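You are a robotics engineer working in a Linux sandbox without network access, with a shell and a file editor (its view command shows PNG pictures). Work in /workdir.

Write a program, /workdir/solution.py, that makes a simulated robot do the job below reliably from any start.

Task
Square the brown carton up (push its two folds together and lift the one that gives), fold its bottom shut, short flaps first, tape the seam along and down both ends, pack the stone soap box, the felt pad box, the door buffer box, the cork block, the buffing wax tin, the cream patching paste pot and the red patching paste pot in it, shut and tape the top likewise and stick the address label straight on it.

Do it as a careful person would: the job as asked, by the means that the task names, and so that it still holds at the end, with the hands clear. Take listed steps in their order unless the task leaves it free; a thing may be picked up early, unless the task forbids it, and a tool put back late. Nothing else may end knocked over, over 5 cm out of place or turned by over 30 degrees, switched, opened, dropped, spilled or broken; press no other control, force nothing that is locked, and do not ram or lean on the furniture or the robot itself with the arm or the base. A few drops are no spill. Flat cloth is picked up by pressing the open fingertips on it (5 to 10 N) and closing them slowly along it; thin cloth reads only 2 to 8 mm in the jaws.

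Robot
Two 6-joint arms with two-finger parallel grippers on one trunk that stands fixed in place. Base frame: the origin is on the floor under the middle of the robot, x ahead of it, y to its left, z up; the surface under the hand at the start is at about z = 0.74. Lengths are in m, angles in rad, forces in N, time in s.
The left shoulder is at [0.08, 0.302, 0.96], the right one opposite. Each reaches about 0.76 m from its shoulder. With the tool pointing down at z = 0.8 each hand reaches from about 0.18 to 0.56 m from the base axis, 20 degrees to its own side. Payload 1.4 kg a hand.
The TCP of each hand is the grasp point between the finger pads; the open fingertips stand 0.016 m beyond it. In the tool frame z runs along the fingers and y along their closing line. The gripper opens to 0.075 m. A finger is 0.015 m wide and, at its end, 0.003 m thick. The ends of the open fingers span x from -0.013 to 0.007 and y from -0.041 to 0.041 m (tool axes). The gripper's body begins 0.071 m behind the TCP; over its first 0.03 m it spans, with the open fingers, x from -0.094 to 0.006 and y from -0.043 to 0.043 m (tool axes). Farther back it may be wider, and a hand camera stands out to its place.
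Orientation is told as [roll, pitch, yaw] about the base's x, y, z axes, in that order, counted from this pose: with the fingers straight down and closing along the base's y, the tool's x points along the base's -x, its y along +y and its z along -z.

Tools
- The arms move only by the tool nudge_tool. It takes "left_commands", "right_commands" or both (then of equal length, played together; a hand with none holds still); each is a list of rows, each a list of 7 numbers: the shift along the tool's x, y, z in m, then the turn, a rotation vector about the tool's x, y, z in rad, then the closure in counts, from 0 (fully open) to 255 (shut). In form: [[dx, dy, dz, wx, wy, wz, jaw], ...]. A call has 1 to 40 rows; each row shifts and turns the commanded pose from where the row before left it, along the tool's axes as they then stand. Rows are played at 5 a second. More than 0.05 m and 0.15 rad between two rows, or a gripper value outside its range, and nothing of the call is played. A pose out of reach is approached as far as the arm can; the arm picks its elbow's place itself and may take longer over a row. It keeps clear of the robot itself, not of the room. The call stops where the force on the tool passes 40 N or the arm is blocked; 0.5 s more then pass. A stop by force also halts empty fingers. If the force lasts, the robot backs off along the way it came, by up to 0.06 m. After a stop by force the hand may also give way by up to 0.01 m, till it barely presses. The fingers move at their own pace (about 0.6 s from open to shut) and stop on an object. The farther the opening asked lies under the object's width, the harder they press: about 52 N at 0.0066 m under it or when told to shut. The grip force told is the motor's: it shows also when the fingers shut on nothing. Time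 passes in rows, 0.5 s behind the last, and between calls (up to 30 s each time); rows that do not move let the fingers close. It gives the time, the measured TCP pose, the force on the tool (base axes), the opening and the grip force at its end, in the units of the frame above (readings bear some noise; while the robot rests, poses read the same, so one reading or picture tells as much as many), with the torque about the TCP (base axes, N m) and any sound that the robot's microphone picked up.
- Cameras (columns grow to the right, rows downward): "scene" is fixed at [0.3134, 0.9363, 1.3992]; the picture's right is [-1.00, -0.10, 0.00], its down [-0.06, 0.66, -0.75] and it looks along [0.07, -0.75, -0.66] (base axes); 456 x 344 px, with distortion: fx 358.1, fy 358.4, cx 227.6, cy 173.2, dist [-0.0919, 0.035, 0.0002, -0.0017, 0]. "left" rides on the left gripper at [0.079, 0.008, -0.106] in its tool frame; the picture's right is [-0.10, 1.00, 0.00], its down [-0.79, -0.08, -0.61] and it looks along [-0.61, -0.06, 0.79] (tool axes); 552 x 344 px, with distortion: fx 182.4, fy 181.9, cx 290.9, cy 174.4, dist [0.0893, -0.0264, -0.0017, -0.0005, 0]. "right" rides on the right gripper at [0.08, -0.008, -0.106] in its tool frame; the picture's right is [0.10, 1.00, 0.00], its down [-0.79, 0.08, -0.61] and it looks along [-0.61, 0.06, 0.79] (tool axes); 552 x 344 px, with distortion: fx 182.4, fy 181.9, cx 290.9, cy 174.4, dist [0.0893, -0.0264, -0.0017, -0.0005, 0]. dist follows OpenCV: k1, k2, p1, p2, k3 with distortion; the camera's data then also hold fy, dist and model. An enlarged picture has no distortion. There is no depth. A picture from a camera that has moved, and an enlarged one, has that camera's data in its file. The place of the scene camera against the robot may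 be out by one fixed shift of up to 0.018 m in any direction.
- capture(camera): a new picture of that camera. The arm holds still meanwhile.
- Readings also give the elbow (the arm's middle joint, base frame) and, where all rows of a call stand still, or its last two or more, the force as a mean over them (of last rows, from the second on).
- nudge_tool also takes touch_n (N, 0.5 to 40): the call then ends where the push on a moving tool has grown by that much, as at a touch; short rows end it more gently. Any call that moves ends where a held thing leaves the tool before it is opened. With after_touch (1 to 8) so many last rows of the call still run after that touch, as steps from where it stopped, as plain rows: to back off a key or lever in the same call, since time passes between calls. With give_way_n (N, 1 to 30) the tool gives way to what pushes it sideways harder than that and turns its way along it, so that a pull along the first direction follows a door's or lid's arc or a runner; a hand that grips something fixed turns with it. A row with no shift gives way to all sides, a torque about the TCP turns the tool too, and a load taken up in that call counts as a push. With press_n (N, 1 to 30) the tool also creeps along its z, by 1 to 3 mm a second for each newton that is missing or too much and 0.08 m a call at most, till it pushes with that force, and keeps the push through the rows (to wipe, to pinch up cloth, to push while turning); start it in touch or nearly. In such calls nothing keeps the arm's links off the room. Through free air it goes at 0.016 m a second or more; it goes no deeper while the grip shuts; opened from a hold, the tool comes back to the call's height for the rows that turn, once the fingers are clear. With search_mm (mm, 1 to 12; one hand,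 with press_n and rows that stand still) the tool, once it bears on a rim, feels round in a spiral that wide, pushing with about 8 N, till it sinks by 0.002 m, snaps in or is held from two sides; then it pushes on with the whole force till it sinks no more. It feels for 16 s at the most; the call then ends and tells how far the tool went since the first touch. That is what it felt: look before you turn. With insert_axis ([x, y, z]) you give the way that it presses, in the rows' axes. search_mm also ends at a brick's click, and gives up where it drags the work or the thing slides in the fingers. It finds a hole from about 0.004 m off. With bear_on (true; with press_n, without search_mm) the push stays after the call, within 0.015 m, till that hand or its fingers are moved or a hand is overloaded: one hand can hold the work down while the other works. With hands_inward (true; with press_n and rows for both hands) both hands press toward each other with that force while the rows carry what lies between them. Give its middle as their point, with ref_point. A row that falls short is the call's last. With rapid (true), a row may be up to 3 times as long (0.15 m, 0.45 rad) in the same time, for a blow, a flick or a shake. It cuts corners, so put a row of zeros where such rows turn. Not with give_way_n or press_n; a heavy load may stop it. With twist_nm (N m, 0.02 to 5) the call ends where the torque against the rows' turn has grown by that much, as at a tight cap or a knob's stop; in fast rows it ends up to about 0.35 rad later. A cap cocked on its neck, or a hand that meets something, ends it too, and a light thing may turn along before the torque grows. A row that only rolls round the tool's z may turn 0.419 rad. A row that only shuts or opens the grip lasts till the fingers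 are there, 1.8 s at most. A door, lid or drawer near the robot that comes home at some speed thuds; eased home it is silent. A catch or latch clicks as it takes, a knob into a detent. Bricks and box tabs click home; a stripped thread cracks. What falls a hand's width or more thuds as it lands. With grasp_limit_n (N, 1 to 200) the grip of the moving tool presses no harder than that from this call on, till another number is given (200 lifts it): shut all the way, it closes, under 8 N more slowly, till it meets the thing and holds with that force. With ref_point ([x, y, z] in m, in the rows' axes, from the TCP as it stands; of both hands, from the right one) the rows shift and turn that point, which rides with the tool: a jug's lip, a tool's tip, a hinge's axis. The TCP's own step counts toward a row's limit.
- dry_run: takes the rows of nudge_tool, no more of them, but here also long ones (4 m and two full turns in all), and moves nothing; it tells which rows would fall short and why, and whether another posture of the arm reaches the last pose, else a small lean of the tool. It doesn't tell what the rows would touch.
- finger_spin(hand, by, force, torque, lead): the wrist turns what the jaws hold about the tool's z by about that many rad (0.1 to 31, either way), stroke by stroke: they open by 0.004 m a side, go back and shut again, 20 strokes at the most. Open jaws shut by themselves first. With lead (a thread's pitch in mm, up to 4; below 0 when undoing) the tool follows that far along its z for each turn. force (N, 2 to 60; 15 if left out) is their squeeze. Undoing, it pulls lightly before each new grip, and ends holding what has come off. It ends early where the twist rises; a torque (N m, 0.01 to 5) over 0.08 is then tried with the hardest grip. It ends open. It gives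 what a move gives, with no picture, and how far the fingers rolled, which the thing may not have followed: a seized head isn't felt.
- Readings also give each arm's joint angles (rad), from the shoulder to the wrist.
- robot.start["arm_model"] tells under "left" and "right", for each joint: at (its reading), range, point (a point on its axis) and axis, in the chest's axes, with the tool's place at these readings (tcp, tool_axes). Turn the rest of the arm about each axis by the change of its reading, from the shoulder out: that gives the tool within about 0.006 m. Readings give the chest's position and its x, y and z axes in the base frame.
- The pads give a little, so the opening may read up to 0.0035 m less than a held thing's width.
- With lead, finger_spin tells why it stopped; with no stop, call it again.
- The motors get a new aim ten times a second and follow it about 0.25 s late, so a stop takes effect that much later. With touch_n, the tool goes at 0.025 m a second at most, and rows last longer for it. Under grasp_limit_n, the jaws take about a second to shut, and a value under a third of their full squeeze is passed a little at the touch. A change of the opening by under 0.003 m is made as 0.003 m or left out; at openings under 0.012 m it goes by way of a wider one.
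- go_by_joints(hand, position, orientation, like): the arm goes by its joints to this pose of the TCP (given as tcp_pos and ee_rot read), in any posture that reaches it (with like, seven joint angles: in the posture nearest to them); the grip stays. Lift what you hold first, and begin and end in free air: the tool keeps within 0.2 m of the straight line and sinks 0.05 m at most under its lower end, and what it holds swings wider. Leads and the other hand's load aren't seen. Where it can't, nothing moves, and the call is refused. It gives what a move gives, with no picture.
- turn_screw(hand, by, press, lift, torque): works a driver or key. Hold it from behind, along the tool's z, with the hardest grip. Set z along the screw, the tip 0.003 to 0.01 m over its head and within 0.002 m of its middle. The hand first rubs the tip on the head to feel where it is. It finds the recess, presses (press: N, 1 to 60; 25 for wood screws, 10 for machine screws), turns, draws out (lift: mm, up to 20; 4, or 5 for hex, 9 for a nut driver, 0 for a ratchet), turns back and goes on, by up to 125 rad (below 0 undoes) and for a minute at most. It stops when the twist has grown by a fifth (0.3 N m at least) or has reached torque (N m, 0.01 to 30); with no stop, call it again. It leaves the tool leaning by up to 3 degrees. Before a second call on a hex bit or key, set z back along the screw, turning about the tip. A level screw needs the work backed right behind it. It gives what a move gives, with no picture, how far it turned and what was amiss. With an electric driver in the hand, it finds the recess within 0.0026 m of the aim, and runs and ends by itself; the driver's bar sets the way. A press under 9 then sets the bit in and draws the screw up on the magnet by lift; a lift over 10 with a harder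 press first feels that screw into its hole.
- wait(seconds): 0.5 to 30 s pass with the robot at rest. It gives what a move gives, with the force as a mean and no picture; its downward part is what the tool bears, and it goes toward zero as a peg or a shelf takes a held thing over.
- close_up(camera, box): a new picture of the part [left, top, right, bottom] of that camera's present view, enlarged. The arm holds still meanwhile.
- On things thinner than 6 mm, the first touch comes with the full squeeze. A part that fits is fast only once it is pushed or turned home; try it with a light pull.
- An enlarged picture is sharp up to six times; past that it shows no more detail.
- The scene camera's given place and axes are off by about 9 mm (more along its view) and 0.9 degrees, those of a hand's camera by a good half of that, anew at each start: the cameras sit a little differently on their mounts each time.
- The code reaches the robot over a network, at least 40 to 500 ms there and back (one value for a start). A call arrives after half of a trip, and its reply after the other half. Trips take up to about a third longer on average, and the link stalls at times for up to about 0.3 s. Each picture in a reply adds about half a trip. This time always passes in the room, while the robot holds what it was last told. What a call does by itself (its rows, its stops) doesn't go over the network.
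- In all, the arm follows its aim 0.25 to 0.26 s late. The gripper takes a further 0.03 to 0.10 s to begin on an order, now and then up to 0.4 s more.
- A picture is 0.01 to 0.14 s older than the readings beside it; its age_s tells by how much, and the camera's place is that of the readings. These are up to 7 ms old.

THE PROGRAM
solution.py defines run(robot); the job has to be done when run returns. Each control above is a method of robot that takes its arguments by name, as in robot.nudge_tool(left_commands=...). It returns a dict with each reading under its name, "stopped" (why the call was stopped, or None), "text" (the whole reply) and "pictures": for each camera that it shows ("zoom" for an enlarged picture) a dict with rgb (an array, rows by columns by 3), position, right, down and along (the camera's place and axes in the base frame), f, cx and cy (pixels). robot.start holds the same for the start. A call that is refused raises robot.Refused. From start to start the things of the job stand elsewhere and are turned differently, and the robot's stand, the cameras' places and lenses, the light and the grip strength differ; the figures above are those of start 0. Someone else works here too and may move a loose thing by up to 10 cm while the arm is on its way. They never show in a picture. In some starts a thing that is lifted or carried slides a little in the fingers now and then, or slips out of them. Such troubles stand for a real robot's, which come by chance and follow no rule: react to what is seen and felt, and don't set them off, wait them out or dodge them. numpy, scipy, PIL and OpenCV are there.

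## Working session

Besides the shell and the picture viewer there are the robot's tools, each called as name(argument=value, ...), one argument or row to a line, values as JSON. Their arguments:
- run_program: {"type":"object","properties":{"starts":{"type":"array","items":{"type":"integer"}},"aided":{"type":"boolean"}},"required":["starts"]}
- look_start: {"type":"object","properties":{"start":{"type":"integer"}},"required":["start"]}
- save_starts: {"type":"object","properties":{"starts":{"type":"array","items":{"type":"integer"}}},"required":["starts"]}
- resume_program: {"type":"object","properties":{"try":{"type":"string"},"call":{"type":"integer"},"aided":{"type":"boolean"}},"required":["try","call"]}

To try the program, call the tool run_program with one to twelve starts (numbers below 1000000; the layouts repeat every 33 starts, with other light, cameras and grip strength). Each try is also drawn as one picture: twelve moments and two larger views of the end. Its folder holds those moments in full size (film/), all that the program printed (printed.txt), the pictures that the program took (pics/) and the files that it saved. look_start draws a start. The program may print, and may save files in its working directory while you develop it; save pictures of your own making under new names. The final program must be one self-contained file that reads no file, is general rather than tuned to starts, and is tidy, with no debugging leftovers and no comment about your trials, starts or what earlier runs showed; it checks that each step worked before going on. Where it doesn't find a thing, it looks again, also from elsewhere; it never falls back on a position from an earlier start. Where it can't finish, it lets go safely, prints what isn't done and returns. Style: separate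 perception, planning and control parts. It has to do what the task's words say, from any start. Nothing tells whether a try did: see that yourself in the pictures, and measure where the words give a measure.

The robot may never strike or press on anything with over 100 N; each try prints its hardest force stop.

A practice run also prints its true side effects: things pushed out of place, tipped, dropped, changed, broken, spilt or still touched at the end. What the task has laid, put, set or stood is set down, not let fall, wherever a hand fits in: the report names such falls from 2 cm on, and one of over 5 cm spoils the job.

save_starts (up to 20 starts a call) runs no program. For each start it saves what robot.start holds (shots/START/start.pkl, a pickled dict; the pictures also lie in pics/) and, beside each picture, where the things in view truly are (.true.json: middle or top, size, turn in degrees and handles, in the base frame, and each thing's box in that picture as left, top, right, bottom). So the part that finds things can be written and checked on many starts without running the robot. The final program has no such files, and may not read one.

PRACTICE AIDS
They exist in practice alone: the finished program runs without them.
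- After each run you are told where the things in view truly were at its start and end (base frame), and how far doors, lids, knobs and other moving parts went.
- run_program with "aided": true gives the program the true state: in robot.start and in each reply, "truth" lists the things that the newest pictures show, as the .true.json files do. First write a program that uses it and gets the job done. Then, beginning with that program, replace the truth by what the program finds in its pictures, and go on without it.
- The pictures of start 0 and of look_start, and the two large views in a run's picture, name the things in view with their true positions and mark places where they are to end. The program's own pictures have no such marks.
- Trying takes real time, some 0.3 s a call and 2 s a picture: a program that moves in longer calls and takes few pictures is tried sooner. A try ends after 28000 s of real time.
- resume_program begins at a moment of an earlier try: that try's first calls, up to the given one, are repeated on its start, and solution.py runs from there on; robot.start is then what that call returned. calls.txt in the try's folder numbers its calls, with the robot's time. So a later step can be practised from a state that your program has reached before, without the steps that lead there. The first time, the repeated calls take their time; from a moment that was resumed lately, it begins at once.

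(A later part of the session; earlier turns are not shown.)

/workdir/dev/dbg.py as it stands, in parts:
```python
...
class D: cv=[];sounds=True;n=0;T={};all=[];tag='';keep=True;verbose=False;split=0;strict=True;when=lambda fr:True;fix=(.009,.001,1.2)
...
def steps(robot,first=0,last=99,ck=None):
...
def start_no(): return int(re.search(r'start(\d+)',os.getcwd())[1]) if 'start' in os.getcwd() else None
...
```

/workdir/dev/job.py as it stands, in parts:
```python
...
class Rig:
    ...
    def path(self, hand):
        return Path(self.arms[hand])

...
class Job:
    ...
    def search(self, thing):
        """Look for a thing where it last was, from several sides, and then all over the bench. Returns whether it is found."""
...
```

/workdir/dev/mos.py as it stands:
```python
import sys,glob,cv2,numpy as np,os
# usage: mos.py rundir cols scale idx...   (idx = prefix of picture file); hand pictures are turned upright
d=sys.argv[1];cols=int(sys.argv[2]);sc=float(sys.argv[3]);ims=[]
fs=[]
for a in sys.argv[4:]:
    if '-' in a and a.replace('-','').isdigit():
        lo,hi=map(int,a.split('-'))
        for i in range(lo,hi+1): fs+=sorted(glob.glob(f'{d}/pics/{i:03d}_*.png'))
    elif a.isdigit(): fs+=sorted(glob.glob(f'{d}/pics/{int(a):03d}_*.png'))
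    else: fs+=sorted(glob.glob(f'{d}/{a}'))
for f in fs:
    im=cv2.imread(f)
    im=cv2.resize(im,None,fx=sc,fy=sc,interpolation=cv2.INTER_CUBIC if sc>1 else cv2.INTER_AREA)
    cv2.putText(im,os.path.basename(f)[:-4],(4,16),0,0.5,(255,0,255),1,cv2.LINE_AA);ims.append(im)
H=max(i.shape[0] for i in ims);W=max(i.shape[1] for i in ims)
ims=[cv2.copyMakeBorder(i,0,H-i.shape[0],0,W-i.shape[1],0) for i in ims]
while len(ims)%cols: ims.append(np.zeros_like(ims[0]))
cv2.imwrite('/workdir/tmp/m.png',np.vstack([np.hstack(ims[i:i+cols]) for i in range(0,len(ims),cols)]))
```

View /workdir/tmp/m.png

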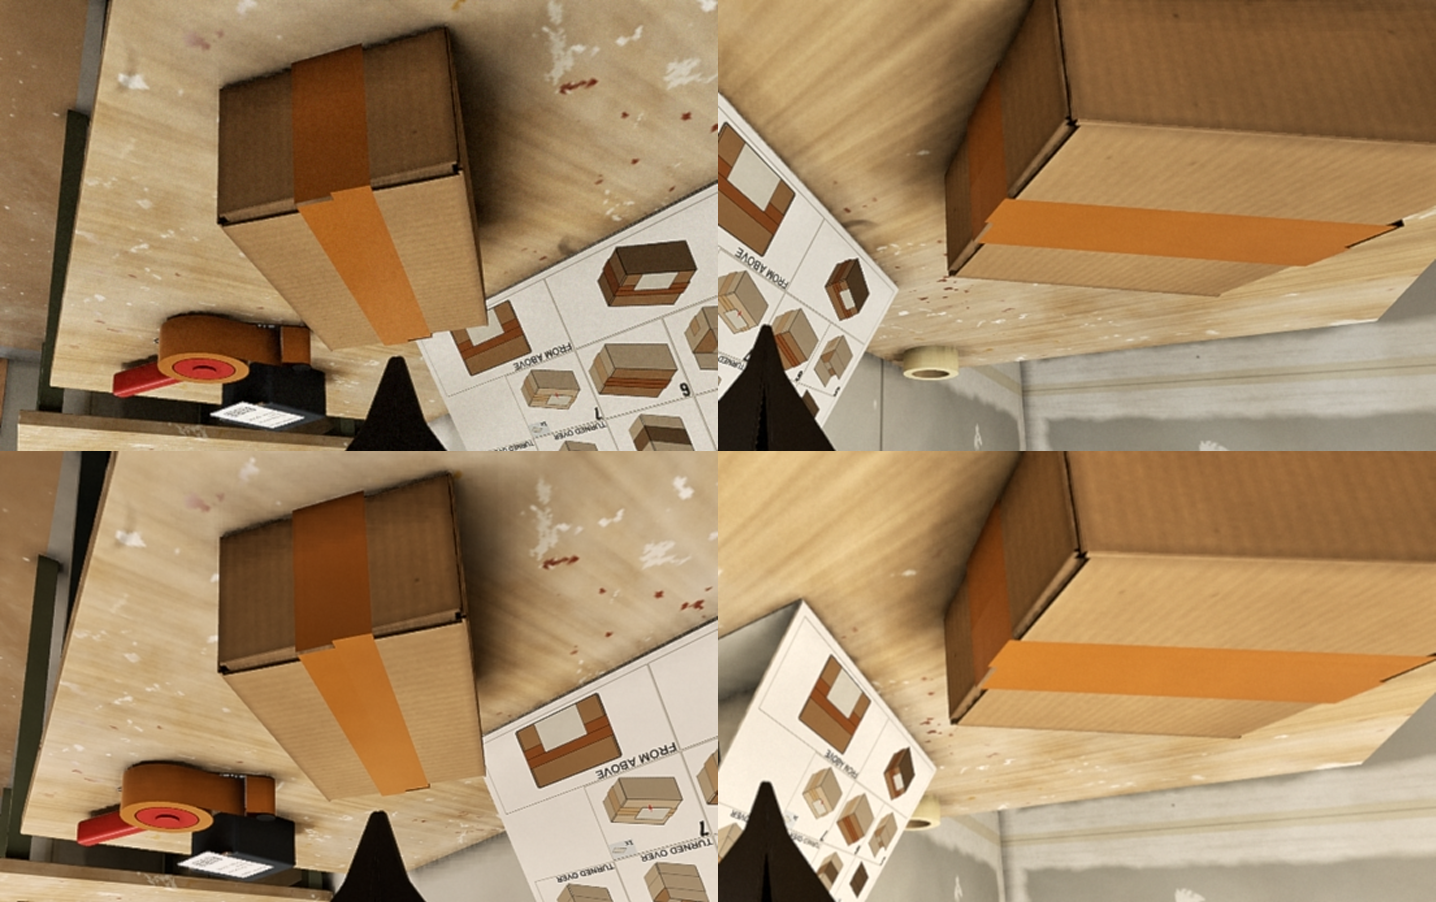

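```bash
cd /workdir; for f in runs/09*/log.txt runs/1*/log.txt; do python3 - "$f" <<'E'
import sys,re
L=open(sys.argv[1]).read().split('\n');pend=[]
for l in L:
    m=re.match(r'\s+#(\d+) heard (.*snap.*)',l)
    if m: pend.append((int(m[1]),m[2]))
    m=re.search(r'see<lay_tape (\w+)',l)
    if m:
        if len(pend)!=1: print(sys.argv[1][5:-8],m[1],[(n-pend[-1][0],s) for n,s in pend])
        else: print(sys.argv[1][5:-8],m[1],'ok')
        pend=[]
E
done; grep -n "TAIL\b.*=\|ROLLER.*=" src/*.py | head -4; grep -n "def roller_pose" -A28 src/50_planning.py
```

```text
092_start67 bottom ok
092_start67 top [(-2, 'rip, snap, rip'), (0, 'snap')]
092_start68 bottom ok
092_start69 bottom ok
092_start69 top ok
099_start70 bottom ok
099_start70 top [(-10, 'snap, rip'), (-2, 'rip, snap, rip'), (0, 'snap')]
099_start71 bottom ok
099_start71 top [(-2, 'rip, snap, rip'), (0, 'snap')]
099_start72 bottom ok
099_start72 top [(-2, 'rip, snap, rip'), (0, 'snap')]
099_start72 top [(-10, 'snap, rip'), (-2, 'rip, snap, rip'), (0, 'snap')]
099_start72 top [(-10, 'snap, rip'), (-2, 'rip, snap, rip'), (0, 'snap')]
102_start75 bottom ok
102_start75 top [(-2, 'rip, snap, rip'), (0, 'snap')]
102_start76 bottom ok
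102_start78 bottom []
102_start78 bottom [(-3, 'snap'), (0, 'snap')]
102_start78 bottom [(-3, 'snap'), (0, 'snap')]
111_start80 bottom ok
111_start80 top [(-2, 'rip, snap, rip'), (0, 'snap')]
111_start81 bottom ok
111_start81 top ok
111_start83 bottom ok
111_start83 top [(-10, 'snap, rip'), (-2, 'rip, snap, rip'), (0, 'snap')]
src/15_things.py:13:ROLLER_AT, ROLLER = (-0.060, 0.107), 0.0115
src/15_things.py:16:TAIL = 0.055                                                      # how far the tape runs down each end
411:def roller_pose(carton, along, z, tilt):
412-    """The hand with the gun's roller over the seam, and the gun tilted from straight down toward the carton's left."""
413-    ahead = -Z * cosd(tilt) + carton.left * sind(tilt)
414-    gun = np.column_stack([ahead, cross(ahead, carton.far), -carton.far])
415-    return with_point(carton.at(along, 0, z), gun @ handle_pose(Place(ZERO, 0), True)[1], on_gun(*ROLLER_AT))
416-
417-
418-def wall_tilt(carton, top):
419-    """The gun's tilt down the wall that the tape ends on: as great as the arm allows, to keep the blade off that wall."""
420-    return next((tilt for tilt in (-58, -55, -52) if ease('right', roller_pose(carton, 0.135, top - TAIL, tilt)) > 0.03), FAR_TILT)
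421-
422-
423-def seam_pose(carton, along, z):
424-    """The left hand's open fingertips on both long flaps."""
425-    def pose(lean):
426-        return with_point(carton.at(along, 0, z), pointing(-Z - carton.left * tand(lean), carton.left))
427-
428-    return easiest('left', ([pose(lean)] for lean in (30, 25, 20, 15, 10, 0)))[0]
429-
430-
431-def steady_pose(carton, z):
432-    """The left hand's shut fingertips on the shut carton's far flap, with the arm low and out of the gun's way."""
433-    return easiest('left', ([with_point(carton.at(0.045, 0.051, z + 0.003), facing(yaw, 75, 0, 90))]
434-                            for yaw in (-90, -82, -75, -65)))[0]
435-
436-
437-def peel_way(label, tilt, skew):
438-    """The right hand's way to the label's free end, and on with it off the feeder.
439-
```

```bash
cd /workdir; cat > solution.py <<'E'
import sys; sys.path.insert(0,'/workdir/dev')
from dbg import *
def run(robot):
    if start_no() in (85,86,87):
        D.verbose=('roll',);D.split=1
        D.when=lambda fr:'stations' in fr.f_locals and fr.f_locals['top']<.88 and (len(fr.f_locals['stations'])==1 and fr.f_locals['stations'][0][3]==-6 or fr.f_locals['stations'][0][1]==-0.014)
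    steps(robot,0,11)
E
cat dev/q.sh
```

```text
#!/bin/bash
for d in /workdir/runs/${1}_*; do echo "== ${d##*/}"
grep -E -A0 "FAILED|STOP|margin|ston\(|SEARCH|found|SPOIL|push_folds|raise_walls|see<bend bottom lying|tug|thud|lift.*False|cover|label_lies|NOTE$2" $d/log.txt | cut -c1-200; cat $d/printed.txt; done
```

run_program(
  starts=[85,86,87,89],
  aided=true,
)

```text
start 85: the program ran to its end; ended at 684 s after 302 calls; force stops 0; side effects: none; picture: runs/115_start85/film.png
truly, at the start (base frame, m): brown carton middle [0.466, 0.09, 0.742], turned -66.0 degrees; stone soap box middle [0.393, 0.341, 0.754], turned 166.0 degrees; brown carton inside top [0.425, 0.072, 0.818], turned -66.0 degrees; felt pad box middle [0.413, 0.466, 0.756], turned 72.0 degrees; door buffer box middle [0.593, 0.448, 0.752], turned -174.0 degrees; cork block middle [0.666, 0.075, 0.753], turned -144.0 degrees; buffing wax tin middle [0.497, 0.344, 0.755], turned -20.0 degrees; patching paste pot middle [0.392, 0.252, 0.76], turned 9.0 degrees; patching paste pot middle [0.624, 0.362, 0.76], turned 164.0 degrees; address label middle [0.454, -0.463, 0.815], turned -106.0 degrees; brown carton front bottom flap middle [0.385, 0.054, 0.742], turned to 0.0 degrees (shut 90.0, open 0.0); brown carton left bottom flap middle [0.374, 0.088, 0.748], turned to 0.0 degrees (shut 90.0, open 0.0); brown carton back bottom flap middle [0.446, -0.083, 0.751], turned to 0.0 degrees (shut 90.0, open 0.0); brown carton left wall middle [0.451, 0.123, 0.748], turned to 2.0 degrees (shut 90.0, open 0.0); brown carton back wall middle [0.527, -0.046, 0.751], turned to 178.0 degrees (shut 90.0, open 0.0); red tape gun middle [0.454, -0.269, 0.769], turned 7.0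 degrees
truly, at the end (base frame, m): brown carton middle [0.407, -0.105, 0.866], turned -34.0 degrees; stone soap box middle [0.393, 0.341, 0.754], turned 166.0 degrees; brown carton inside top [0.451, -0.041, 0.911], turned -34.0 degrees; felt pad box middle [0.413, 0.466, 0.756], turned 72.0 degrees; door buffer box middle [0.593, 0.448, 0.752], turned -174.0 degrees; cork block middle [0.496, 0.421, 0.753], turned -110.0 degrees; buffing wax tin middle [0.497, 0.344, 0.755], turned -20.0 degrees; patching paste pot middle [0.497, 0.499, 0.76], turned 41.0 degrees; patching paste pot middle [0.624, 0.362, 0.76], turned 164.0 degrees; address label middle [0.454, -0.463, 0.815], turned -106.0 degrees; red tape gun middle [0.375, -0.405, 0.769], turned 77.0 degrees; brown carton front bottom flap middle [0.425, -0.079, 0.94], turned to 53.3 degrees (shut 90.0, open 0.0); label feeder middle [0.479, -0.471, 0.777], turned -106.0 degrees; brown carton right bottom flap middle [0.51, -0.082, 0.911], turned to 93.5 degrees (shut 90.0, open 0.0); brown carton right wall middle [0.542, -0.103, 0.866], turned to 90.7 degrees (shut 90.0, open 0.0); brown carton left wall middle [0.357, 0.023, 0.866], turned to 90.7 degrees (shut 90.0, open 0.0)
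truly, parts that move: brown carton front bottom flap turns from 90 (shut) to 0 (open) degrees: 0 at the start, 0 to 90.5 on the way, 53.3 at the end; brown carton left bottom flap turns from 90 (shut) to 0 (open) degrees: 0 at the start, 0 to 153.5 on the way, 93.4 at the end; brown carton back bottom flap turns from 90 (shut) to 0 (open) degrees: 0 at the start, 0 to 90.6 on the way, 53.4 at the end; brown carton left wall turns from 90 (shut) to 0 (open) degrees: 2 at the start, 2 to 135 on the way, 90.7 at the end; brown carton back wall turns from 90 (shut) to 0 (open) degrees: 178 at the start, 45 to 178 on the way, 89.3 at the end; brown carton left top flap turns from 90 (shut) to 0 (open) degrees: 0 at the start, 0 to 0 on the way, -0 at the end; brown carton right bottom flap turns from 90 (shut) to 0 (open) degrees: -0 at the start, -0 to 154.3 on the way, 93.5 at the end; brown carton front top flap turns from 90 (shut) to 0 (open) degrees: 0 at the start, 0 to 1.5 on the way, 1 at the end

start 86: the program ran to its end; ended at 1209 s after 492 calls; force stops 0; side effects: none; picture: runs/115_start86/film.png
truly, at the start (base frame, m): brown carton middle [0.461, 0.126, 0.742], turned -99.0 degrees; stone soap box middle [0.527, 0.357, 0.754], turned 128.0 degrees; brown carton inside top [0.417, 0.133, 0.818], turned -99.0 degrees; felt pad box middle [0.461, 0.497, 0.756], turned 115.0 degrees; door buffer box middle [0.666, 0.288, 0.752], turned -137.0 degrees; cork block middle [0.425, 0.392, 0.753], turned 3.0 degrees; buffing wax tin middle [0.334, 0.292, 0.755], turned -106.0 degrees; patching paste pot middle [0.333, 0.389, 0.76], turned 68.0 degrees; patching paste pot middle [0.608, 0.481, 0.76], turned -10.0 degrees;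 address label middle [0.562, -0.443, 0.815], turned -125.0 degrees; brown carton back bottom flap middle [0.349, -0.008, 0.751], turned to 0.0 degrees (shut 90.0, open 0.0); brown carton back wall middle [0.437, -0.022, 0.751], turned to 178.0 degrees (shut 90.0, open 0.0); brown carton left bottom flap middle [0.383, 0.174, 0.748], turned to 0.0 degrees (shut 90.0, open 0.0); brown carton front bottom flap middle [0.373, 0.14, 0.742], turned to 0.0 degrees (shut 90.0, open 0.0); brown carton left wall middle [0.466, 0.161, 0.748], turned to 2.0 degrees (shut 90.0, open 0.0); brown carton back top flap middle [0.525, -0.036, 0.751], turned to 0.0 degrees (shut 90.0, open 0.0)
truly, at the end (base frame, m): brown carton middle [0.52, 0.068, 0.792], turned -86.0 degrees; stone soap box middle [0.415, -0.002, 0.761], turned 91.0 degrees; brown carton inside top [0.444, 0.062, 0.748], turned -86.0 degrees; felt pad box middle [0.403, 0.067, 0.762], turned -87.0 degrees; door buffer box middle [0.47, 0.135, 0.76], turned 92.0 degrees; cork block middle [0.49, -0.006, 0.76], turned -163.0 degrees; buffing wax tin middle [0.48, 0.067, 0.758], turned 175.0 degrees; patching paste pot middle [0.403, 0.06, 0.797], turned -38.0 degrees; patching paste pot middle [0.48, 0.068, 0.793], turned -108.0 degrees; address label middle [0.404, 0.059, 0.845], turned 6.0 degrees; brown carton left top flap middle [0.44, 0.132, 0.838], turned to 91.5 degrees (shut 90.0, open 0.0); brown carton left wall middle [0.435, 0.17, 0.792], turned to 87.4 degrees (shut 90.0, open 0.0); red tape gun middle [0.458, -0.271, 0.769], turned 7.0 degrees; brown carton back top flap middle [0.406, 0.052, 0.843], turned to 90.0 degrees (shut 90.0, open 0.0); brown carton front top flap middle [0.482, 0.065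, 0.843], turned to 90.2 degrees (shut 90.0, open 0.0); brown carton left bottom flap middle [0.44, 0.132, 0.745], turned to 89.7 degrees (shut 90.0, open 0.0)
truly, parts that move: brown carton back bottom flap turns from 90 (shut) to 0 (open) degrees: 0 at the start, 0 to 90.4 on the way, 90 at the end; brown carton back wall turns from 90 (shut) to 0 (open) degrees: 178 at the start, 45 to 178 on the way, 92.6 at the end; brown carton left bottom flap turns from 90 (shut) to 0 (open) degrees: 0 at the start, 0 to 155.1 on the way, 89.7 at the end; brown carton front bottom flap turns from 90 (shut) to 0 (open) degrees: 0 at the start, 0 to 90.4 on the way, 90 at the end; brown carton left wall turns from 90 (shut) to 0 (open) degrees: 2 at the start, 2 to 135 on the way, 87.4 at the end; brown carton back top flap turns from 90 (shut) to 0 (open) degrees: 0 at the start, -0.4 to 90.3 on the way, 90 at the end; brown carton left top flap turns from 90 (shut) to 0 (open) degrees: 0 at the start, -87 to 150.8 on the way, 91.5 at the end; brown carton front top flap turns from 90 (shut) to 0 (open) degrees: 0 at the start, 0 to 90.4 on the way, 90.2 at the end

start 87: the program ran to its end; ended at 1022 s after 496 calls; force stops 0; side effects: none; picture: runs/115_start87/film.png
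truly, at the start (base frame, m): brown carton middle [0.411, 0.117, 0.742], turned -77.0 degrees; stone soap box middle [0.43, 0.313, 0.754], turned 106.0 degrees; brown carton inside top [0.368, 0.107, 0.818], turned -77.0 degrees; felt pad box middle [0.358, 0.515, 0.756], turned -68.0 degrees; door buffer box middle [0.486, 0.462, 0.752], turned 78.0 degrees; cork block middle [0.531, 0.368, 0.753], turned 69.0 degrees; buffing wax tin middle [0.573, 0.472, 0.755], turned 99.0 degrees; patching paste pot middle [0.597, 0.129, 0.76], turned 66.0 degrees; patching paste pot middle [0.616, 0.253, 0.76], turned 66.0 degrees; address label middle [0.407, -0.399, 0.815], turned -103.0 degrees; brown carton back bottom flap middle [0.359, -0.049, 0.751], turned to 0.0 degrees (shut 90.0, open 0.0); brown carton front bottom flap middle [0.325, 0.097, 0.742], turned to 0.0 degrees (shut 90.0, open 0.0); brown carton left bottom flap middle [0.321, 0.132, 0.748], turned to 0.0 degrees (shut 90.0, open 0.0); brown carton back wall middle [0.445, -0.029, 0.751], turned to 178.0 degrees (shut 90.0, open 0.0); brown carton left wall middle [0.404, 0.151, 0.748], turned to 2.0 degrees (shut 90.0, open 0.0); brown carton back top flap middle [0.532, -0.009, 0.751], turned to 0.0 degrees (shut 90.0, open 0.0)
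truly, at the end (base frame, m): brown carton middle [0.523, 0.076, 0.792], turned -90.0 degrees; stone soap box middle [0.412, 0.011, 0.761], turned 86.0 degrees; brown carton inside top [0.447, 0.076, 0.748], turned -90.0 degrees; felt pad box middle [0.408, 0.089, 0.762], turned 89.0 degrees; door buffer box middle [0.477, 0.151, 0.76], turned -92.0 degrees; cork block middle [0.489, 0.007, 0.76], turned 12.0 degrees; buffing wax tin middle [0.482, 0.083, 0.758], turned -4.0 degrees; patching paste pot middle [0.404, 0.074, 0.797], turned -10.0 degrees; patching paste pot middle [0.48, 0.075, 0.793], turned -7.0 degrees; address label middle [0.409, 0.075, 0.845], turned 1.0 degrees; label feeder middle [0.432, -0.405, 0.777], turned -103.0 degrees; brown carton left top flap middle [0.448, 0.146, 0.838], turned to 91.4 degrees (shut 90.0, open 0.0); brown carton left wall middle [0.446, 0.184, 0.792], turned to 87.4 degrees (shut 90.0, open 0.0); red tape gun middle [0.457, -0.218, 0.769], turned 7.0 degrees; brown carton back top flap middle [0.408, 0.069, 0.843], turned to 90.1 degrees (shut 90.0, open 0.0); brown carton front top flap middle [0.485, 0.076, 0.843], turned to 90.1 degrees (shut 90.0, open 0.0)
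truly, parts that move: brown carton back bottom flap turns from 90 (shut) to 0 (open) degrees: 0 at the start, 0 to 90.4 on the way, 90 at the end; brown carton front bottom flap turns from 90 (shut) to 0 (open) degrees: 0 at the start, 0 to 90.4 on the way, 90 at the end; brown carton left bottom flap turns from 90 (shut) to 0 (open) degrees: 0 at the start, 0 to 154.4 on the way, 89.7 at the end; brown carton back wall turns from 90 (shut) to 0 (open) degrees: 178 at the start, 45 to 178 on the way, 92.6 at the end; brown carton left wall turns from 90 (shut) to 0 (open) degrees: 2 at the start, 2 to 135 on the way, 87.4 at the end; brown carton back top flap turns from 90 (shut) to 0 (open) degrees: 0 at the start, -1.3 to 90.4 on the way, 90.1 at the end; brown carton left top flap turns from 90 (shut) to 0 (open) degrees: 0 at the start, -88.2 to 150.8 on the way, 91.4 at the end; brown carton front top flap turns from 90 (shut) to 0 (open) degrees: 0 at the start, 0 to 90.3 on the way, 90.1 at the end

start 89: the program ran to its end; ended at 302 s after 163 calls; force stops 0; side effects: none; picture: runs/115_start89/film.png
truly, at the start (base frame, m): stone soap box middle [0.344, 0.462, 0.754], turned -29.0 degrees; brown carton inside top [0.44, 0.155, 0.818], turned -90.0 degrees; felt pad box middle [0.49, 0.51, 0.756], turned 140.0 degrees; door buffer box middle [0.671, 0.221, 0.752], turned 13.0 degrees; cork block middle [0.662, 0.002, 0.753], turned 145.0 degrees; buffing wax tin middle [0.456, 0.381, 0.755], turned -111.0 degrees; patching paste pot middle [0.62, 0.431, 0.76], turned -41.0 degrees; patching paste pot middle [0.502, 0.306, 0.76], turned 99.0 degrees; address label middle [0.56, -0.365, 0.815], turned -90.0 degrees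; brown carton back bottom flap middle [0.396, 0.005, 0.751], turned to 0.0 degrees (shut 90.0, open 0.0); brown carton left bottom flap middle [0.4, 0.19, 0.748], turned to 0.0 degrees (shut 90.0, open 0.0); brown carton back wall middle [0.485, 0.005, 0.751], turned to 178.0 degrees (shut 90.0, open 0.0); brown carton front bottom flap middle [0.396, 0.155, 0.742], turned to 0.0 degrees (shut 90.0, open 0.0); brown carton left wall middle [0.485, 0.19, 0.748], turned to 2.0 degrees (shut 90.0, open 0.0); brown carton back top flap middle [0.574, 0.005, 0.751], turned to 0.0 degrees (shut 90.0, open 0.0); red tape gun middle [0.504, -0.219, 0.769], turned 7.0 degrees
truly, at the end (base frame, m): brown carton middle [0.437, 0.175, 0.742], turned -90.0 degrees; stone soap box middle [0.344, 0.462, 0.754], turned -29.0 degrees; brown carton inside top [0.393, 0.175, 0.819], turned -90.0 degrees; felt pad box middle [0.49, 0.51, 0.756], turned 140.0 degrees; door buffer box middle [0.377, 0.362, 0.752], turned 10.0 degrees; cork block middle [0.622, 0.027, 0.762], turned 131.0 degrees; buffing wax tin middle [0.456, 0.381, 0.755], turned -111.0 degrees; patching paste pot middle [0.62, 0.431, 0.76], turned -41.0 degrees; patching paste pot middle [0.502, 0.306, 0.76], turned 99.0 degrees; address label middle [0.56, -0.365, 0.815], turned -90.0 degrees; red tape gun middle [0.36, -0.455, 0.769], turned 71.0 degrees; brown carton left bottom flap middle [0.352, 0.21, 0.748], turned to -0.0 degrees (shut 90.0, open 0.0); brown carton left wall middle [0.437, 0.21, 0.748], turned to 2.0 degrees (shut 90.0, open 0.0); brown carton front bottom flap middle [0.349, 0.175, 0.742], turned to 0.1 degrees (shut 90.0, open 0.0); label feeder middle [0.586, -0.365, 0.777], turned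 -90.0 degrees; brown carton left top flap middle [0.522, 0.211, 0.748], turned to -0.0 degrees (shut 90.0, open 0.0)
truly, parts that move: brown carton back bottom flap turns from 90 (shut) to 0 (open) degrees: 0 at the start, 0 to 0 on the way, 0 at the end; brown carton left bottom flap turns from 90 (shut) to 0 (open) degrees: 0 at the start, 0 to 0 on the way, -0 at the end; brown carton back wall turns from 90 (shut) to 0 (open) degrees: 178 at the start, 178 to 178 on the way, 178 at the end; brown carton front bottom flap turns from 90 (shut) to 0 (open) degrees: 0 at the start, 0 to 0.1 on the way, 0.1 at the end; brown carton left wall turns from 90 (shut) to 0 (open) degrees: 2 at the start, 2 to 2 on the way, 2 at the end; brown carton back top flap turns from 90 (shut) to 0 (open) degrees: 0 at the start, 0 to 0.7 on the way, 0.6 at the end; brown carton left top flap turns from 90 (shut) to 0 (open) degrees: 0 at the start, 0 to 0 on the way, -0 at the end; brown carton front top flap turns from 90 (shut) to 0 (open) degrees: 0 at the start, 0 to 0 on the way, 0 at the end
```

```bash
cd /workdir; dev/q.sh 115 '|snap|squeeze|roller'
```

```text
== 115_start85
  STOP #57 lift_gun:2089 what the right hand held has left it
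--
#59 SEARCH gun
#62  found True (494,-261,4.0)
--
#79 SEARCH cork block
#82  found True (675,69,125.8)
--
#86 SEARCH cork block
#89  found True (674,69,125.7)
--
#93 SEARCH cork block
#96  found True (672,69,124.5)
--
#140 push_folds 0.0 True z-1.4 [-1 -2 -2] s354 [ 2 10 12] s321 W=51.7 |[473, 71, 742] y-89 t0
#148 t=297 see<raise_walls bottom lying (470,70,0.6) s2 0.81/e0.64/v0.91 err(-2,2,1.2) |[473, 68, 742] y-88 t0
--
#153 squeeze 5.6 
#155 squeeze 2.8 
--
    #220 heard snap
--
  STOP #275 run_tape:2111 what the right hand held has left it
--
#277 SEARCH gun
#280  found True (372,-368,1.8)
--
#290 lift gun False w65
--
FAILED 5 tape Trouble("the tape gun can't be taken up") 
== 115_start86
#82 push_folds -0.0013 False z-0.8 [ 0 28 12] s307 W=2.0 |[460, 60, 742] y-91 t0
--
#92 push_folds -0.0013 True z-0.6 [0 0 1] s350 [ 6 11 12] s318 W=51.2 |[461, 62, 742] y-89 t0
#100 t=229 see<raise_walls bottom lying (456,55,0.8) s4 0.78/e0.63/v0.92 err(-2,4,0.2) |[460, 54, 742] y-89 t0
--
#105 squeeze 2.9 
#107 squeeze -0.7 
--
    #179 heard snap
--
#190 cover [0.0, 1.0, 1.0, 1.0]
--
ston(-61,-33,7 y-4 t0) felt(12,-39,6 y-1 t4) door(71,33,8 y-2 t0) cork(-71,42,7 y13 t0) buff(3,38,4 y80 t0) patc(6,-40,37 y48 t4) patc(3,38,34 y-22 t0)
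--
   roller -115 0 -49 None [ 5. -4. -8.]
   roller -115 1 -42 rip [ 4. -5. -9.]
   roller -115 2 -35 None [  4.  -4. -10.]
   roller -115 2 -28 None [ 5. -5. -9.]
   roller -115 2 -21 rip [  4.  -5. -10.]
   roller -114 3 -13 None [ 4. -6. -9.]
   roller -109 7 2 None [ 1. -2. -6.]
   roller -98 7 4 None [-1.  1. -8.]
    #412 NOTE the left upper arm leant on something, up to 4 N
   roller 127 -17 -12 None [-5.  3.  0.]
   roller 127 -15 -19 None [-4.  3.  0.]
   roller 127 -13 -26 rip [-6.  4.  0.]
   roller 126 -11 -32 None [-6.  4. -1.]
   roller 127 -9 -39 None [-6.  4. -1.]
   roller 126 -7 -45 rip [-7.  5.  0.]
   roller 126 -4 -52 None [-6.  4.  1.]
    #422 heard snap
--
#433 cover [1.0, 1.0, 1.0, 1.0]
--
#466 label_lies 0.30/v1.00 d58,1
--
#489 label_lies 1.17/v1.00 d10,1
== 115_start87
#101 push_folds 0.0 True z-0.2 [ 0 -1 -1] s350 [ 5 11 11] s319 W=51.4 |[457, 78, 742] y-91 t0
#109 t=204 see<raise_walls bottom lying (455,76,-1.0) s2 0.82/e0.63/v0.91 err(-7,3,0.2) |[458, 69, 742] y-91 t0
--
#114 squeeze 6.7 
#116 squeeze -0.3 
--
    #187 heard snap
--
#199 cover [0.0, 1.0, 1.0, 1.0]
--
ston(-64,-34,7 y-4 t0) felt(17,-38,6 y-1 t5) door(76,32,8 y-2 t0) cork(-68,43,7 y11 t0) buff(8,37,4 y86 t0) patc(4,-41,37 y80 t5) patc(-0,36,34 y82 t0)
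--
    #413 heard snap, rip
   roller -115 1 -49 snap, rip [  5.  -5. -10.]
   roller -115 1 -40 None [  5.  -5. -10.]
   roller -115 1 -33 rip [  4.  -6. -10.]
   roller -115 1 -26 None [ 5. -6. -8.]
   roller -115 1 -19 None [  5.  -5. -10.]
   roller -114 2 -12 rip [  5.  -5. -10.]
   roller -116 2 -7 None [  1.  -3. -10.]
   roller -117 2 -2 None [ 1. -1. -9.]
   roller 130 -3 -9 None [-4.  3.  1.]
   roller 130 -3 -18 None [-5.  3.  0.]
   roller 130 -2 -25 rip [-5.  3.  1.]
   roller 130 -2 -33 None [-4.  4. -0.]
   roller 130 -2 -41 rip [-5.  4.  0.]
   roller 131 -2 -48 None [-6.  4. -1.]
    #435 heard snap
--
#447 cover [1.0, 1.0, 1.0, 1.0]
--
#469 label_lies 0.34/v1.00 d49,0
--
#493 label_lies 1.23/v1.00 d8,0
== 115_start89
#77 SEARCH cork block
#80  found True (663,6,65.3)
#84 tug
#84 SEARCH cork block
#87  found True (666,5,58.9)
--
#91 SEARCH cork block
#94  found True (664,9,67.6)
--
#102 SEARCH cork block
#105  found True (666,7,64.2)
#109 tug
#109 SEARCH cork block
#112  found True (648,16,232.4)
--
#116 SEARCH cork block
#119  found True (641,23,57.3)
--
#123 SEARCH cork block
#126  found True (639,22,53.6)
--
#130 SEARCH cork block
#133  found True (633,26,55.6)
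--
#135 SEARCH cork block
#138  found True (641,21,56.1)
--
#142 SEARCH cork block
#145  found True (636,24,50.5)
--
#149 SEARCH cork block
#152  found True (636,24,49.6)
--
#156 SEARCH cork block
#159  found True (637,22,49.6)
FAILED 1 make_room Trouble("the goods can't be cleared out of the carton's way") 
```

```bash
cd /workdir; cut -c1-220 runs/115_start85/log.txt; cut -c1-200 runs/115_start89/log.txt
```

```text
fix [ 0.0028  0.0015 -0.1513] res [1. 1. 0. 2. 0. 1.]
label(453,-465,-16.3) stone(396,342,-14.3) red p(627,360,0.0) gun(489,-257,6.7) felt (418,467,71.9) door (597,448,6.4) buffi(501,345,0.0) cream(395,254,0.0) flat(498,20,24.5) cork (668,74,126.2) bench (245,-2,-0.4)
CKPT 00 call 50 t 65.4
#52 still gun 1.16/v0.87 (488,-260,6.2) d3,-1 z0
  STOP #57 lift_gun:2089 what the right hand held has left it
#57 t=109     R[407,-299,815] e[0,0,0] F[1,1,-3] w0 W=2.0 |[469,90,742] y-66 t0
#57 back_off
#59 SEARCH gun
#62  found True (494,-261,4.0)
#64 still gun 1.10/v0.87 (493,-260,3.1) d1,-1 z0
#69 lift gun True w22
#74 still gun 1.14/v0.84 (321,-393,70.0) d3,-0 z0
#79 still cork bloc 0.64/v1.00 (671,72,136.1) d3,10 z0
#79 SEARCH cork block
#82  found True (675,69,125.8)
#86 still cork bloc 0.63/v1.00 (671,72,134.8) d5,9 z0
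#86 SEARCH cork block
#89  found True (674,69,125.7)
#93 still cork bloc 0.63/v1.00 (672,73,134.7) d5,9 z0
#93 SEARCH cork block
#96  found True (672,69,124.5)
#100 still cork bloc 0.73/v1.00 (667,72,127.4) d6,3 z0
#105 lift cork bloc True w44 turn180 p48 r0 a0 s0
#114 still cream pat 1.06/v1.00 (396,254,0.0) d1,0 z0
#117 lift cream pat True w45 turn-7 p16 r0 a0 s0
CKPT 01 call 120 t 221.1
#123 still flat 1.07/v0.88 (496,16,23.8) d5,-1 z0
#128 still flat 1.12/v0.86 (479,-2,4.6) d23,5 z0
#133 still flat 1.14/v0.85 (472,-9,2.1) d13,2 z0
#140 push_folds 0.0 True z-1.4 [-1 -2 -2] s354 [ 2 10 12] s321 W=51.7 |[473, 71, 742] y-89 t0
#148 t=297 see<raise_walls bottom lying (470,70,0.6) s2 0.81/e0.64/v0.91 err(-2,2,1.2) |[473, 68, 742] y-88 t0
CKPT 02 call 148 t 296.7
#153 squeeze 5.6 
#155 squeeze 2.8 
#160 t=327 see<turn bottom  (415,-3,14.1) s2 0.74/e0.58/v0.84 0.26/e0.17/v0.83 err(-1,3,-0.2) |[344, -21, 866] y-76 t90
CKPT 03 call 160 t 327.0
#177 t=380 see<bend bottom  (417,-3,13.5) l90 r92 0.82/e0.60/v0.86 err(0,1,0.4) lbf=93 rbf=94 |[344, -21, 866] y-76 t90
#186 t=403 see<slide bottom  (444,-27,50.7) l90 r92 0.65/e0.56/v0.88 0.47/e0.38/v0.83 err(-1,-2,0.1) lbf=93 rbf=94 |[395, -88, 866] y-39 t90
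#202 t=434 see<bend bottom  (449,-31,53.0) l90 r92 f54 n50 0.68/e0.60/v0.88 err(1,-2,0.8) bbf=52 fbf=52 lbf=93 rbf=94 |[402, -94, 866] y-36 t90
CKPT 04 call 202 t 433.5
#205 still gun 0.96/v0.79 (319,-389,70.2) d4,0 z0
#209 lift gun True w22
    #220 heard snap
#235 t=528 see<lay_tape bottom  (452,-40,54.0) l90 r92 f55 n55 0.61/e0.55/v0.97 0.61/e0.56/v0.90 err(-3,1,0.9) bbf=53 fbf=53 lbf=93 |[410, -104, 866] y-35 t90
#238 still gun 1.01/v0.78 (325,-378,69.2) d13,-1 z0
#243 lift gun True w22
#268 t=621 see<lay_tape bottom  (451,-42,54.7) l90 r92 f55 n55 0.62/e0.56/v0.96 0.64/e0.58/v0.88 err(-1,1,1.2) bbf=53 fbf=53 lbf=93 |[410, -104, 866] y-34 t90
#271 still gun 1.04/v0.77 (337,-365,69.3) d18,0 z0
#274 lift gun True w22
  STOP #275 run_tape:2111 what the right hand held has left it
#275 t=640     R[410,-405,895] e[0,0,0] F[1,-1,0] w0 fbf=53 |[410,-104,866] y-34 t90
#275 back_off
#277 SEARCH gun
#280  found True (372,-368,1.8)
#283 t=653 see<lay_tape bottom  (452,-43,54.7) l90 r92 f55 n55 0.60/e0.56/v0.95 0.60/e0.56/v0.85 err(0,2,1.2) bbf=53 fbf=53 lbf=93 |[410, -104, 866] y-34 t90
#286 still gun 0.76/v0.90 (371,-374,7.1) d5,5 z0
#290 lift gun False w65
#292 still gun 0.75/v0.85 (373,-374,26.5) d2,19 z0
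#294 still gun 0.71/v0.84 (372,-374,14.9) d0,-12 z0
#296 still gun 0.70/v0.86 (372,-373,26.8) d1,12 z0
#298 still gun 0.78/v0.85 (372,-373,40.1) d1,13 z0
FAILED 5 tape Trouble("the tape gun can't be taken up") 
#299 back_off
fix [ 0.0026 -0.0033  0.2969] res [1. 1. 2. 2. 1. 3.]
label(562,-364,0.0) gun(541,-204,7.4) stone(345,460,-27.9) buffi(456,379,0.0) red p(502,305,0.0) felt (491,509,-41.1) door (671,220,13.4) flat(487,76,0.6) cream(620,429,0.0) cork (663,2,56.7) bench (2
CKPT 00 call 49 t 62.5
#51 still gun 1.15/v0.85 (540,-206,6.9) d2,-1 z0
#55 lift gun True w22
#60 still gun 1.21/v0.82 (366,-420,70.6) d1,1 z0
#65 still door buff 0.95/v1.00 (673,222,14.2) d3,1 z4
#69 lift door buff True w39 turn0 p32 r0 a0 s0
#77 still cork bloc 0.63/v1.00 (669,-2,81.6) d7,25 z0
#77 SEARCH cork block
#80  found True (663,6,65.3)
#84 tug
#84 SEARCH cork block
#87  found True (666,5,58.9)
#91 still cork bloc 0.65/v1.00 (657,0,79.2) d11,20 z0
#91 SEARCH cork block
#94  found True (664,9,67.6)
#98 still cork bloc 0.66/v1.00 (664,22,34.8) d13,-33 z-4
#102 still cork bloc 0.63/v1.00 (686,-9,45.3) d38,10 z-4
#102 SEARCH cork block
#105  found True (666,7,64.2)
#109 tug
#109 SEARCH cork block
#112  found True (648,16,232.4)
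#116 still cork bloc 0.52/v0.93 (666,27,274.9) d21,42 z-4
#116 SEARCH cork block
#119  found True (641,23,57.3)
#123 still cork bloc 0.43/v0.96 (605,26,101.1) d36,44 z-8
#123 SEARCH cork block
#126  found True (639,22,53.6)
#130 still cork bloc 0.42/v1.00 (637,29,70.9) d8,17 z0
#130 SEARCH cork block
#133  found True (633,26,55.6)
#135 still cork bloc 0.61/v1.00 (664,26,90.3) d30,35 z-8
#135 SEARCH cork block
#138  found True (641,21,56.1)
#142 still cork bloc 0.50/v1.00 (671,32,110.4) d32,54 z8
#142 SEARCH cork block
#145  found True (636,24,50.5)
#149 still cork bloc 0.47/v1.00 (646,4,17.9) d22,-33 z4
#149 SEARCH cork block
#152  found True (636,24,49.6)
#156 still cork bloc 0.38/v1.00 (618,32,87.4) d20,38 z-4
#156 SEARCH cork block
#159  found True (637,22,49.6)
FAILED 1 make_room Trouble("the goods can't be cleared out of the carton's way") 
#160 back_off
```

```bash
cd /workdir; sed -n 236,410p src/50_planning.py
```

```text
    def touch(self, turn):
        return shifted(super().touch(0)[0], -Z * 0.07), -self.outward * 0.8 * max(0, self.flap.touch(turn)[1] @ self.outward)

    def turn_at(self, tip):
        return self.aimed


class Grasp:
    """The left hand on a good. The good squares itself to the jaws as they shut, so that roll and askew don't last.

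    turn is from the good's length to the hand's heading, and shift is along that from its middle to the fingers."""

    def __init__(self, good, turn, pitch, shift, roll=0.0, askew=0.0):
        self.good, self.turn, self.pitch, self.shift, self.roll, self.askew = good, turn, pitch, shift, roll, askew
        self.span = good.length if turn % 180 == 90 else good.width
        self.spare = (good.length + good.width - self.span - self.span * tand(abs(askew))) / 2 - abs(shift)      # to its end
        self.opening = min(OPEN, self.span / cosd(askew) + 0.014 * tand(abs(askew)) + 0.02)

    def taking(self, place):
        point = at_height(place.centre + heading(place.yaw + self.turn) * self.shift, BENCH + self.good.height - HOLD_DEPTH)
        return with_point(point, facing(place.yaw + self.turn + self.askew, self.pitch, self.roll), PAD)

    def corners(self):
        """The held good's outline at its foot and its top, in tool axes."""
        place = Place(ZERO, 0)
        position, axes = Grasp(self.good, self.turn, self.pitch, self.shift).taking(place)
        return (np.vstack([self.good.outline(place, BENCH + z) for z in (0, self.good.height)]) - position) @ axes

    def hull(self):
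        corners = self.corners()[::6 if self.good.round else 1]
        return np.column_stack([corners + 0.2 * (corners.mean(0) - corners), np.full(len(corners), 0.01)])

    def setting(self, point, yaw, pitch, roll=0.0):
        """The hand's pose that has the good over a point, and its lowest edge level with it."""
        axes = facing(yaw, pitch, roll)
        position = with_point(point + heading(yaw) * self.shift, axes, PAD)[0]
        return at_height(position, point[2] - (self.corners() @ axes[2]).min()), axes


class Slot:
    """Where a good goes in the open carton, and how the hand has to lean to fit in there."""

    def __init__(self, along, across, floor, pitch, roll, shift=0.0, on=None):
        self.along, self.across, self.floor, self.pitch, self.roll, self.shift = along, across, floor, pitch, roll, shift
        self.on = on

    def place(self, carton):
        return Place(carton.at(self.along, self.across + 0.017 * sind(self.roll)), carton.yaw - 90)

    def way(self, carton, grasp):
        """From over the flaps into the carton, sideways over the other goods, and straight down to the slot."""
        def pose(part, z, pitch):
            return grasp.setting(carton.at(self.along * (0.6 + 0.4 * part), self.across * (0.5 + 0.5 * part), z),
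                                 carton.yaw - 90, pitch, self.roll * (0.5 + 0.5 * part))

        return [easiest('left', ([pose(0, RIM['top'] + FLAP + 0.015, pitch)] for pitch in max(self.pitch, 5) + np.arange(0, 30, 5)))[0],
                pose(0.1, self.floor + 0.075, np.clip(self.pitch, 0, 28)), pose(0.9, self.floor + 0.038, self.pitch),
                pose(1, self.floor + 0.006, self.pitch), pose(1, self.floor, self.pitch)]


# The ends hold only low things: the short flaps swing far down into them as they are folded.
SLOTS = {SOAP: Slot(-0.067, -0.035, BENCH + 0.007, 27, -15, -0.009), CORK: Slot(-0.07, 0.036, BENCH + 0.007, 30, 15, -0.01),
         FELT: Slot(0.018, -0.037, BENCH + 0.006, 6, -14, 0.009), TIN: Slot(0.002, 0.034, BENCH + 0.004, 5, 17),
         BUFFERS: Slot(0.071, 0.032, BENCH + 0.007, -9, 13, 0.012),
         CREAM_POT: Slot(0.01, -0.035, BENCH + 0.037, 12, -14, on=FELT), RED_POT: Slot(0.001, 0.033, BENCH + 0.034, 12, 14, on=TIN)}


def hover(hand, pose):
    """A little over a pose, and nearer where the arm wouldn't reach that."""
    return easiest(hand, ([shifted(pose, Z * 0.035 + homeward(hand, pose[0]) * back)] for back in (0, 0.006, 0.012, 0.018)), 0.09)[0]


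def fits(pose, opening, blocks, leeway=0.0):
    """Whether the left hand can come down to this pose between the blocks."""
    if ease('left', pose) < (0.04 if pose[1][2, 2] > -0.7 else 0.08) - 10 * leeway:
        return False
    middles, radii = arm_balls('left', pose, hand_hull(opening))
    return all((block.distances(middles) - radii).min() > 0.001 - leeway for block in blocks)


def find_grasp(good, place, blocks, to_pack):
    """The plainest grasp that fits: one that suits the good's slot, or else any that lifts it. None if there is none."""
    slot, radial = SLOTS[good], bearing(place.centre - shoulder_of('left'))
    if to_pack:
        leans = [(slot.pitch + off, slot.shift, abs(off) / 8) for off in (0, 6, 12, 17, -6, -12)]
    else:
        leans = [(pitch, shift, abs(pitch - 15) / 20 - shift * 60) for pitch in range(0, 54, 4)
                 for shift in (0, -0.15 * good.length, -0.3 * good.length)[:3 - 2 * good.round]]
    if good.round:
        turns = [(radial - place.yaw + off, 0, abs(off) / 90) for off in range(-105, 120, 15)]
    else:
        turns = [(turn, askew, abs(askew) / 12 + abs(wrap(place.yaw + turn - radial)) / 180 + (turn % 180) / 60)
                 for turn in range(0, 360, 180 if to_pack or good.length > 0.065 else 90)
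                 for askew in ((0, 15, -15, 30, -30) if turn % 180 == 0 else (0,))
                 if abs(wrap(place.yaw + turn + askew - radial)) < 115]
    choices = sorted((lean[2] + turn[2] + abs(roll) / 8, turn[0], *lean[:2], roll, turn[1])
                     for lean in leans for turn in turns for roll in ((0, 8, -8) if to_pack else (0, 8, -8, 16, -16)))
    for _, *choice in choices:
        grasp = Grasp(good, *choice)
        if (to_pack or grasp.spare > 0.006) and fits(grasp.taking(place), grasp.opening, blocks):
            return grasp
    return None


def tug_way(good, place, blocks):
    """Shut fingertips on the top of a good that is too far off to be taken, and on toward the shoulder. None if they don't fit."""
    inward = homeward('left', place.centre)
    top = at_height(place.centre + inward * 0.005, BENCH + good.height)
    for pitch, spin in itertools.product(range(55, 80, 5), (90, -90)):
        pose = with_point(top, facing(bearing(-inward), pitch, 0, spin))
        way = [shifted(pose, Z * 0.025 + inward * 0.005), pose, shifted(pose, inward * 0.06)]
        if all(fits(pose, 0, blocks, -0.003) and clearances('left', pose, hand_hull(0), [])[0] > 0.005 for pose in way):
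            return way
    return None


def find_spot(grasp, spots, blocks, later_blocks, to_pack):
    """Where on the bench to set a held good down: its place and the hand's pose. None if no spot will do.

    With to_pack it has to be ready for its slot there, once the later blocks stand too."""
    good = grasp.good
    pitch = grasp.pitch - np.clip(grasp.pitch - SLOTS[good].pitch, -8, 8)
    for spot in spots:
        radial = bearing(spot - shoulder_of('left'))
        for off in (0, 35, -35, 70, -70):
            place = Place(spot, radial + off - grasp.turn)
            outline = np.vstack([good.outline(place, BENCH), spot])
            if any(block.level_distances(outline).min() < 0.022 for block in blocks + later_blocks):
                continue
            pose = grasp.setting(spot, radial + off, pitch)
            if fits(pose, grasp.span + 0.02, blocks) and (not to_pack or fits(
                    Grasp(good, 0 if grasp.turn % 180 == 90 else grasp.turn, SLOTS[good].pitch + 6, SLOTS[good].shift).taking(place),
                    good.width + 0.02, blocks + later_blocks)):
                return place, pose
    return None


def handle_pose(gun, to_work):
    """The hand on the lying gun's handle: as it comes, or the other way round, as it has to be to work the gun."""
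    grip = WORK_GRIP if to_work else CARRY_GRIP
    return gun.at(HANDLE_LEFT, grip, HANDLE_HEIGHT), facing(gun.yaw, 10 * to_work, 0, 180 * to_work)


def on_gun(left, far, to_work=True):
    """A point of the held gun's middle plane, in tool axes."""
    gun = Place(ZERO, 0)
    position, axes = handle_pose(gun, to_work)
    return axes.T @ (gun.at(left, far, GUN_HEIGHT) - position)


def gun_hull(to_work):
    balls = [(*point, 0.026) for point in circle(0.029)[::3]] + [(-0.045, 0.06, 0.022), (-0.057, 0.1, 0.02), (HANDLE_LEFT, -0.178, 0.014)]
    return np.array([(*on_gun(left, far, to_work), radius) for left, far, radius in balls])


def find_gun_spot(bench, blocks):
    """A place right of the work where the gun lies so that the hand can take it either way round. None if there is none."""
    outline = [*circle(ROLL)[::2], (-0.071, 0.118), (-0.048, 0.118), (-0.071, 0.06), (-0.045, -0.06), (-0.039, -0.12),
               (-0.015, -0.12), (-0.039, -0.19), (-0.015, -0.19)]
    spots = [Place((x, y), yaw) for x in np.arange(0.26, 0.6, 0.015) for y in np.arange(-0.66, -0.34, 0.015) for yaw in range(20, 101, 10)]
    spots.sort(key=lambda spot: norm(spot.centre[:2] - (0.42, -0.42)) + abs(spot.yaw - 65) / 500)
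    for room in (0.03, 0.02, 0.01):
        for spot in spots:
            points = np.array([spot.at(*point) for point in outline])
            if (points[:, 1].max() > -0.29 or bench.inside(spot.centre) < 0.03 + room or
                    min(block.level_distances(points).min() for block in blocks) < room):
                continue
            poses = [shifted(handle_pose(spot, to_work), Z * up) for to_work in (False, True) for up in (0, 0.09)]
            if all(ease('right', pose) > 7 * room and clearances('right', pose, hand_hull(GUN_OPENING), blocks).min() > 0.003
                   for pose in poses):
                return spot
    return None
```

```bash
cd /workdir; ls runs/115_start85/v/ | grep png | tail -22 | tr '\n' ' '; python3 dev/mos.py runs/115_start85 3 0.85 'v/2[0-9][0-9]_r*.png'
```

```text
176_lz_see_cart.png 177_rz_see_cart.png 185_lz_see_cart.png 186_rz_see_cart.png 201_lz_see_cart.png 202_rz_see_cart.png 205_r_still_th.png 234_lz_see_cart.png 235_rz_see_cart.png 238_r_still_th.png 267_lz_see_cart.png 268_rz_see_cart.png 271_r_still_th.png 280_r_search.png 282_lz_see_cart.png 283_rz_see_cart.png 286_r_still_th.png 292_r_still_th.png 294_r_still_th.png 296_r_still_th.png 298_r_still_th.png 299_s_run.png 
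```

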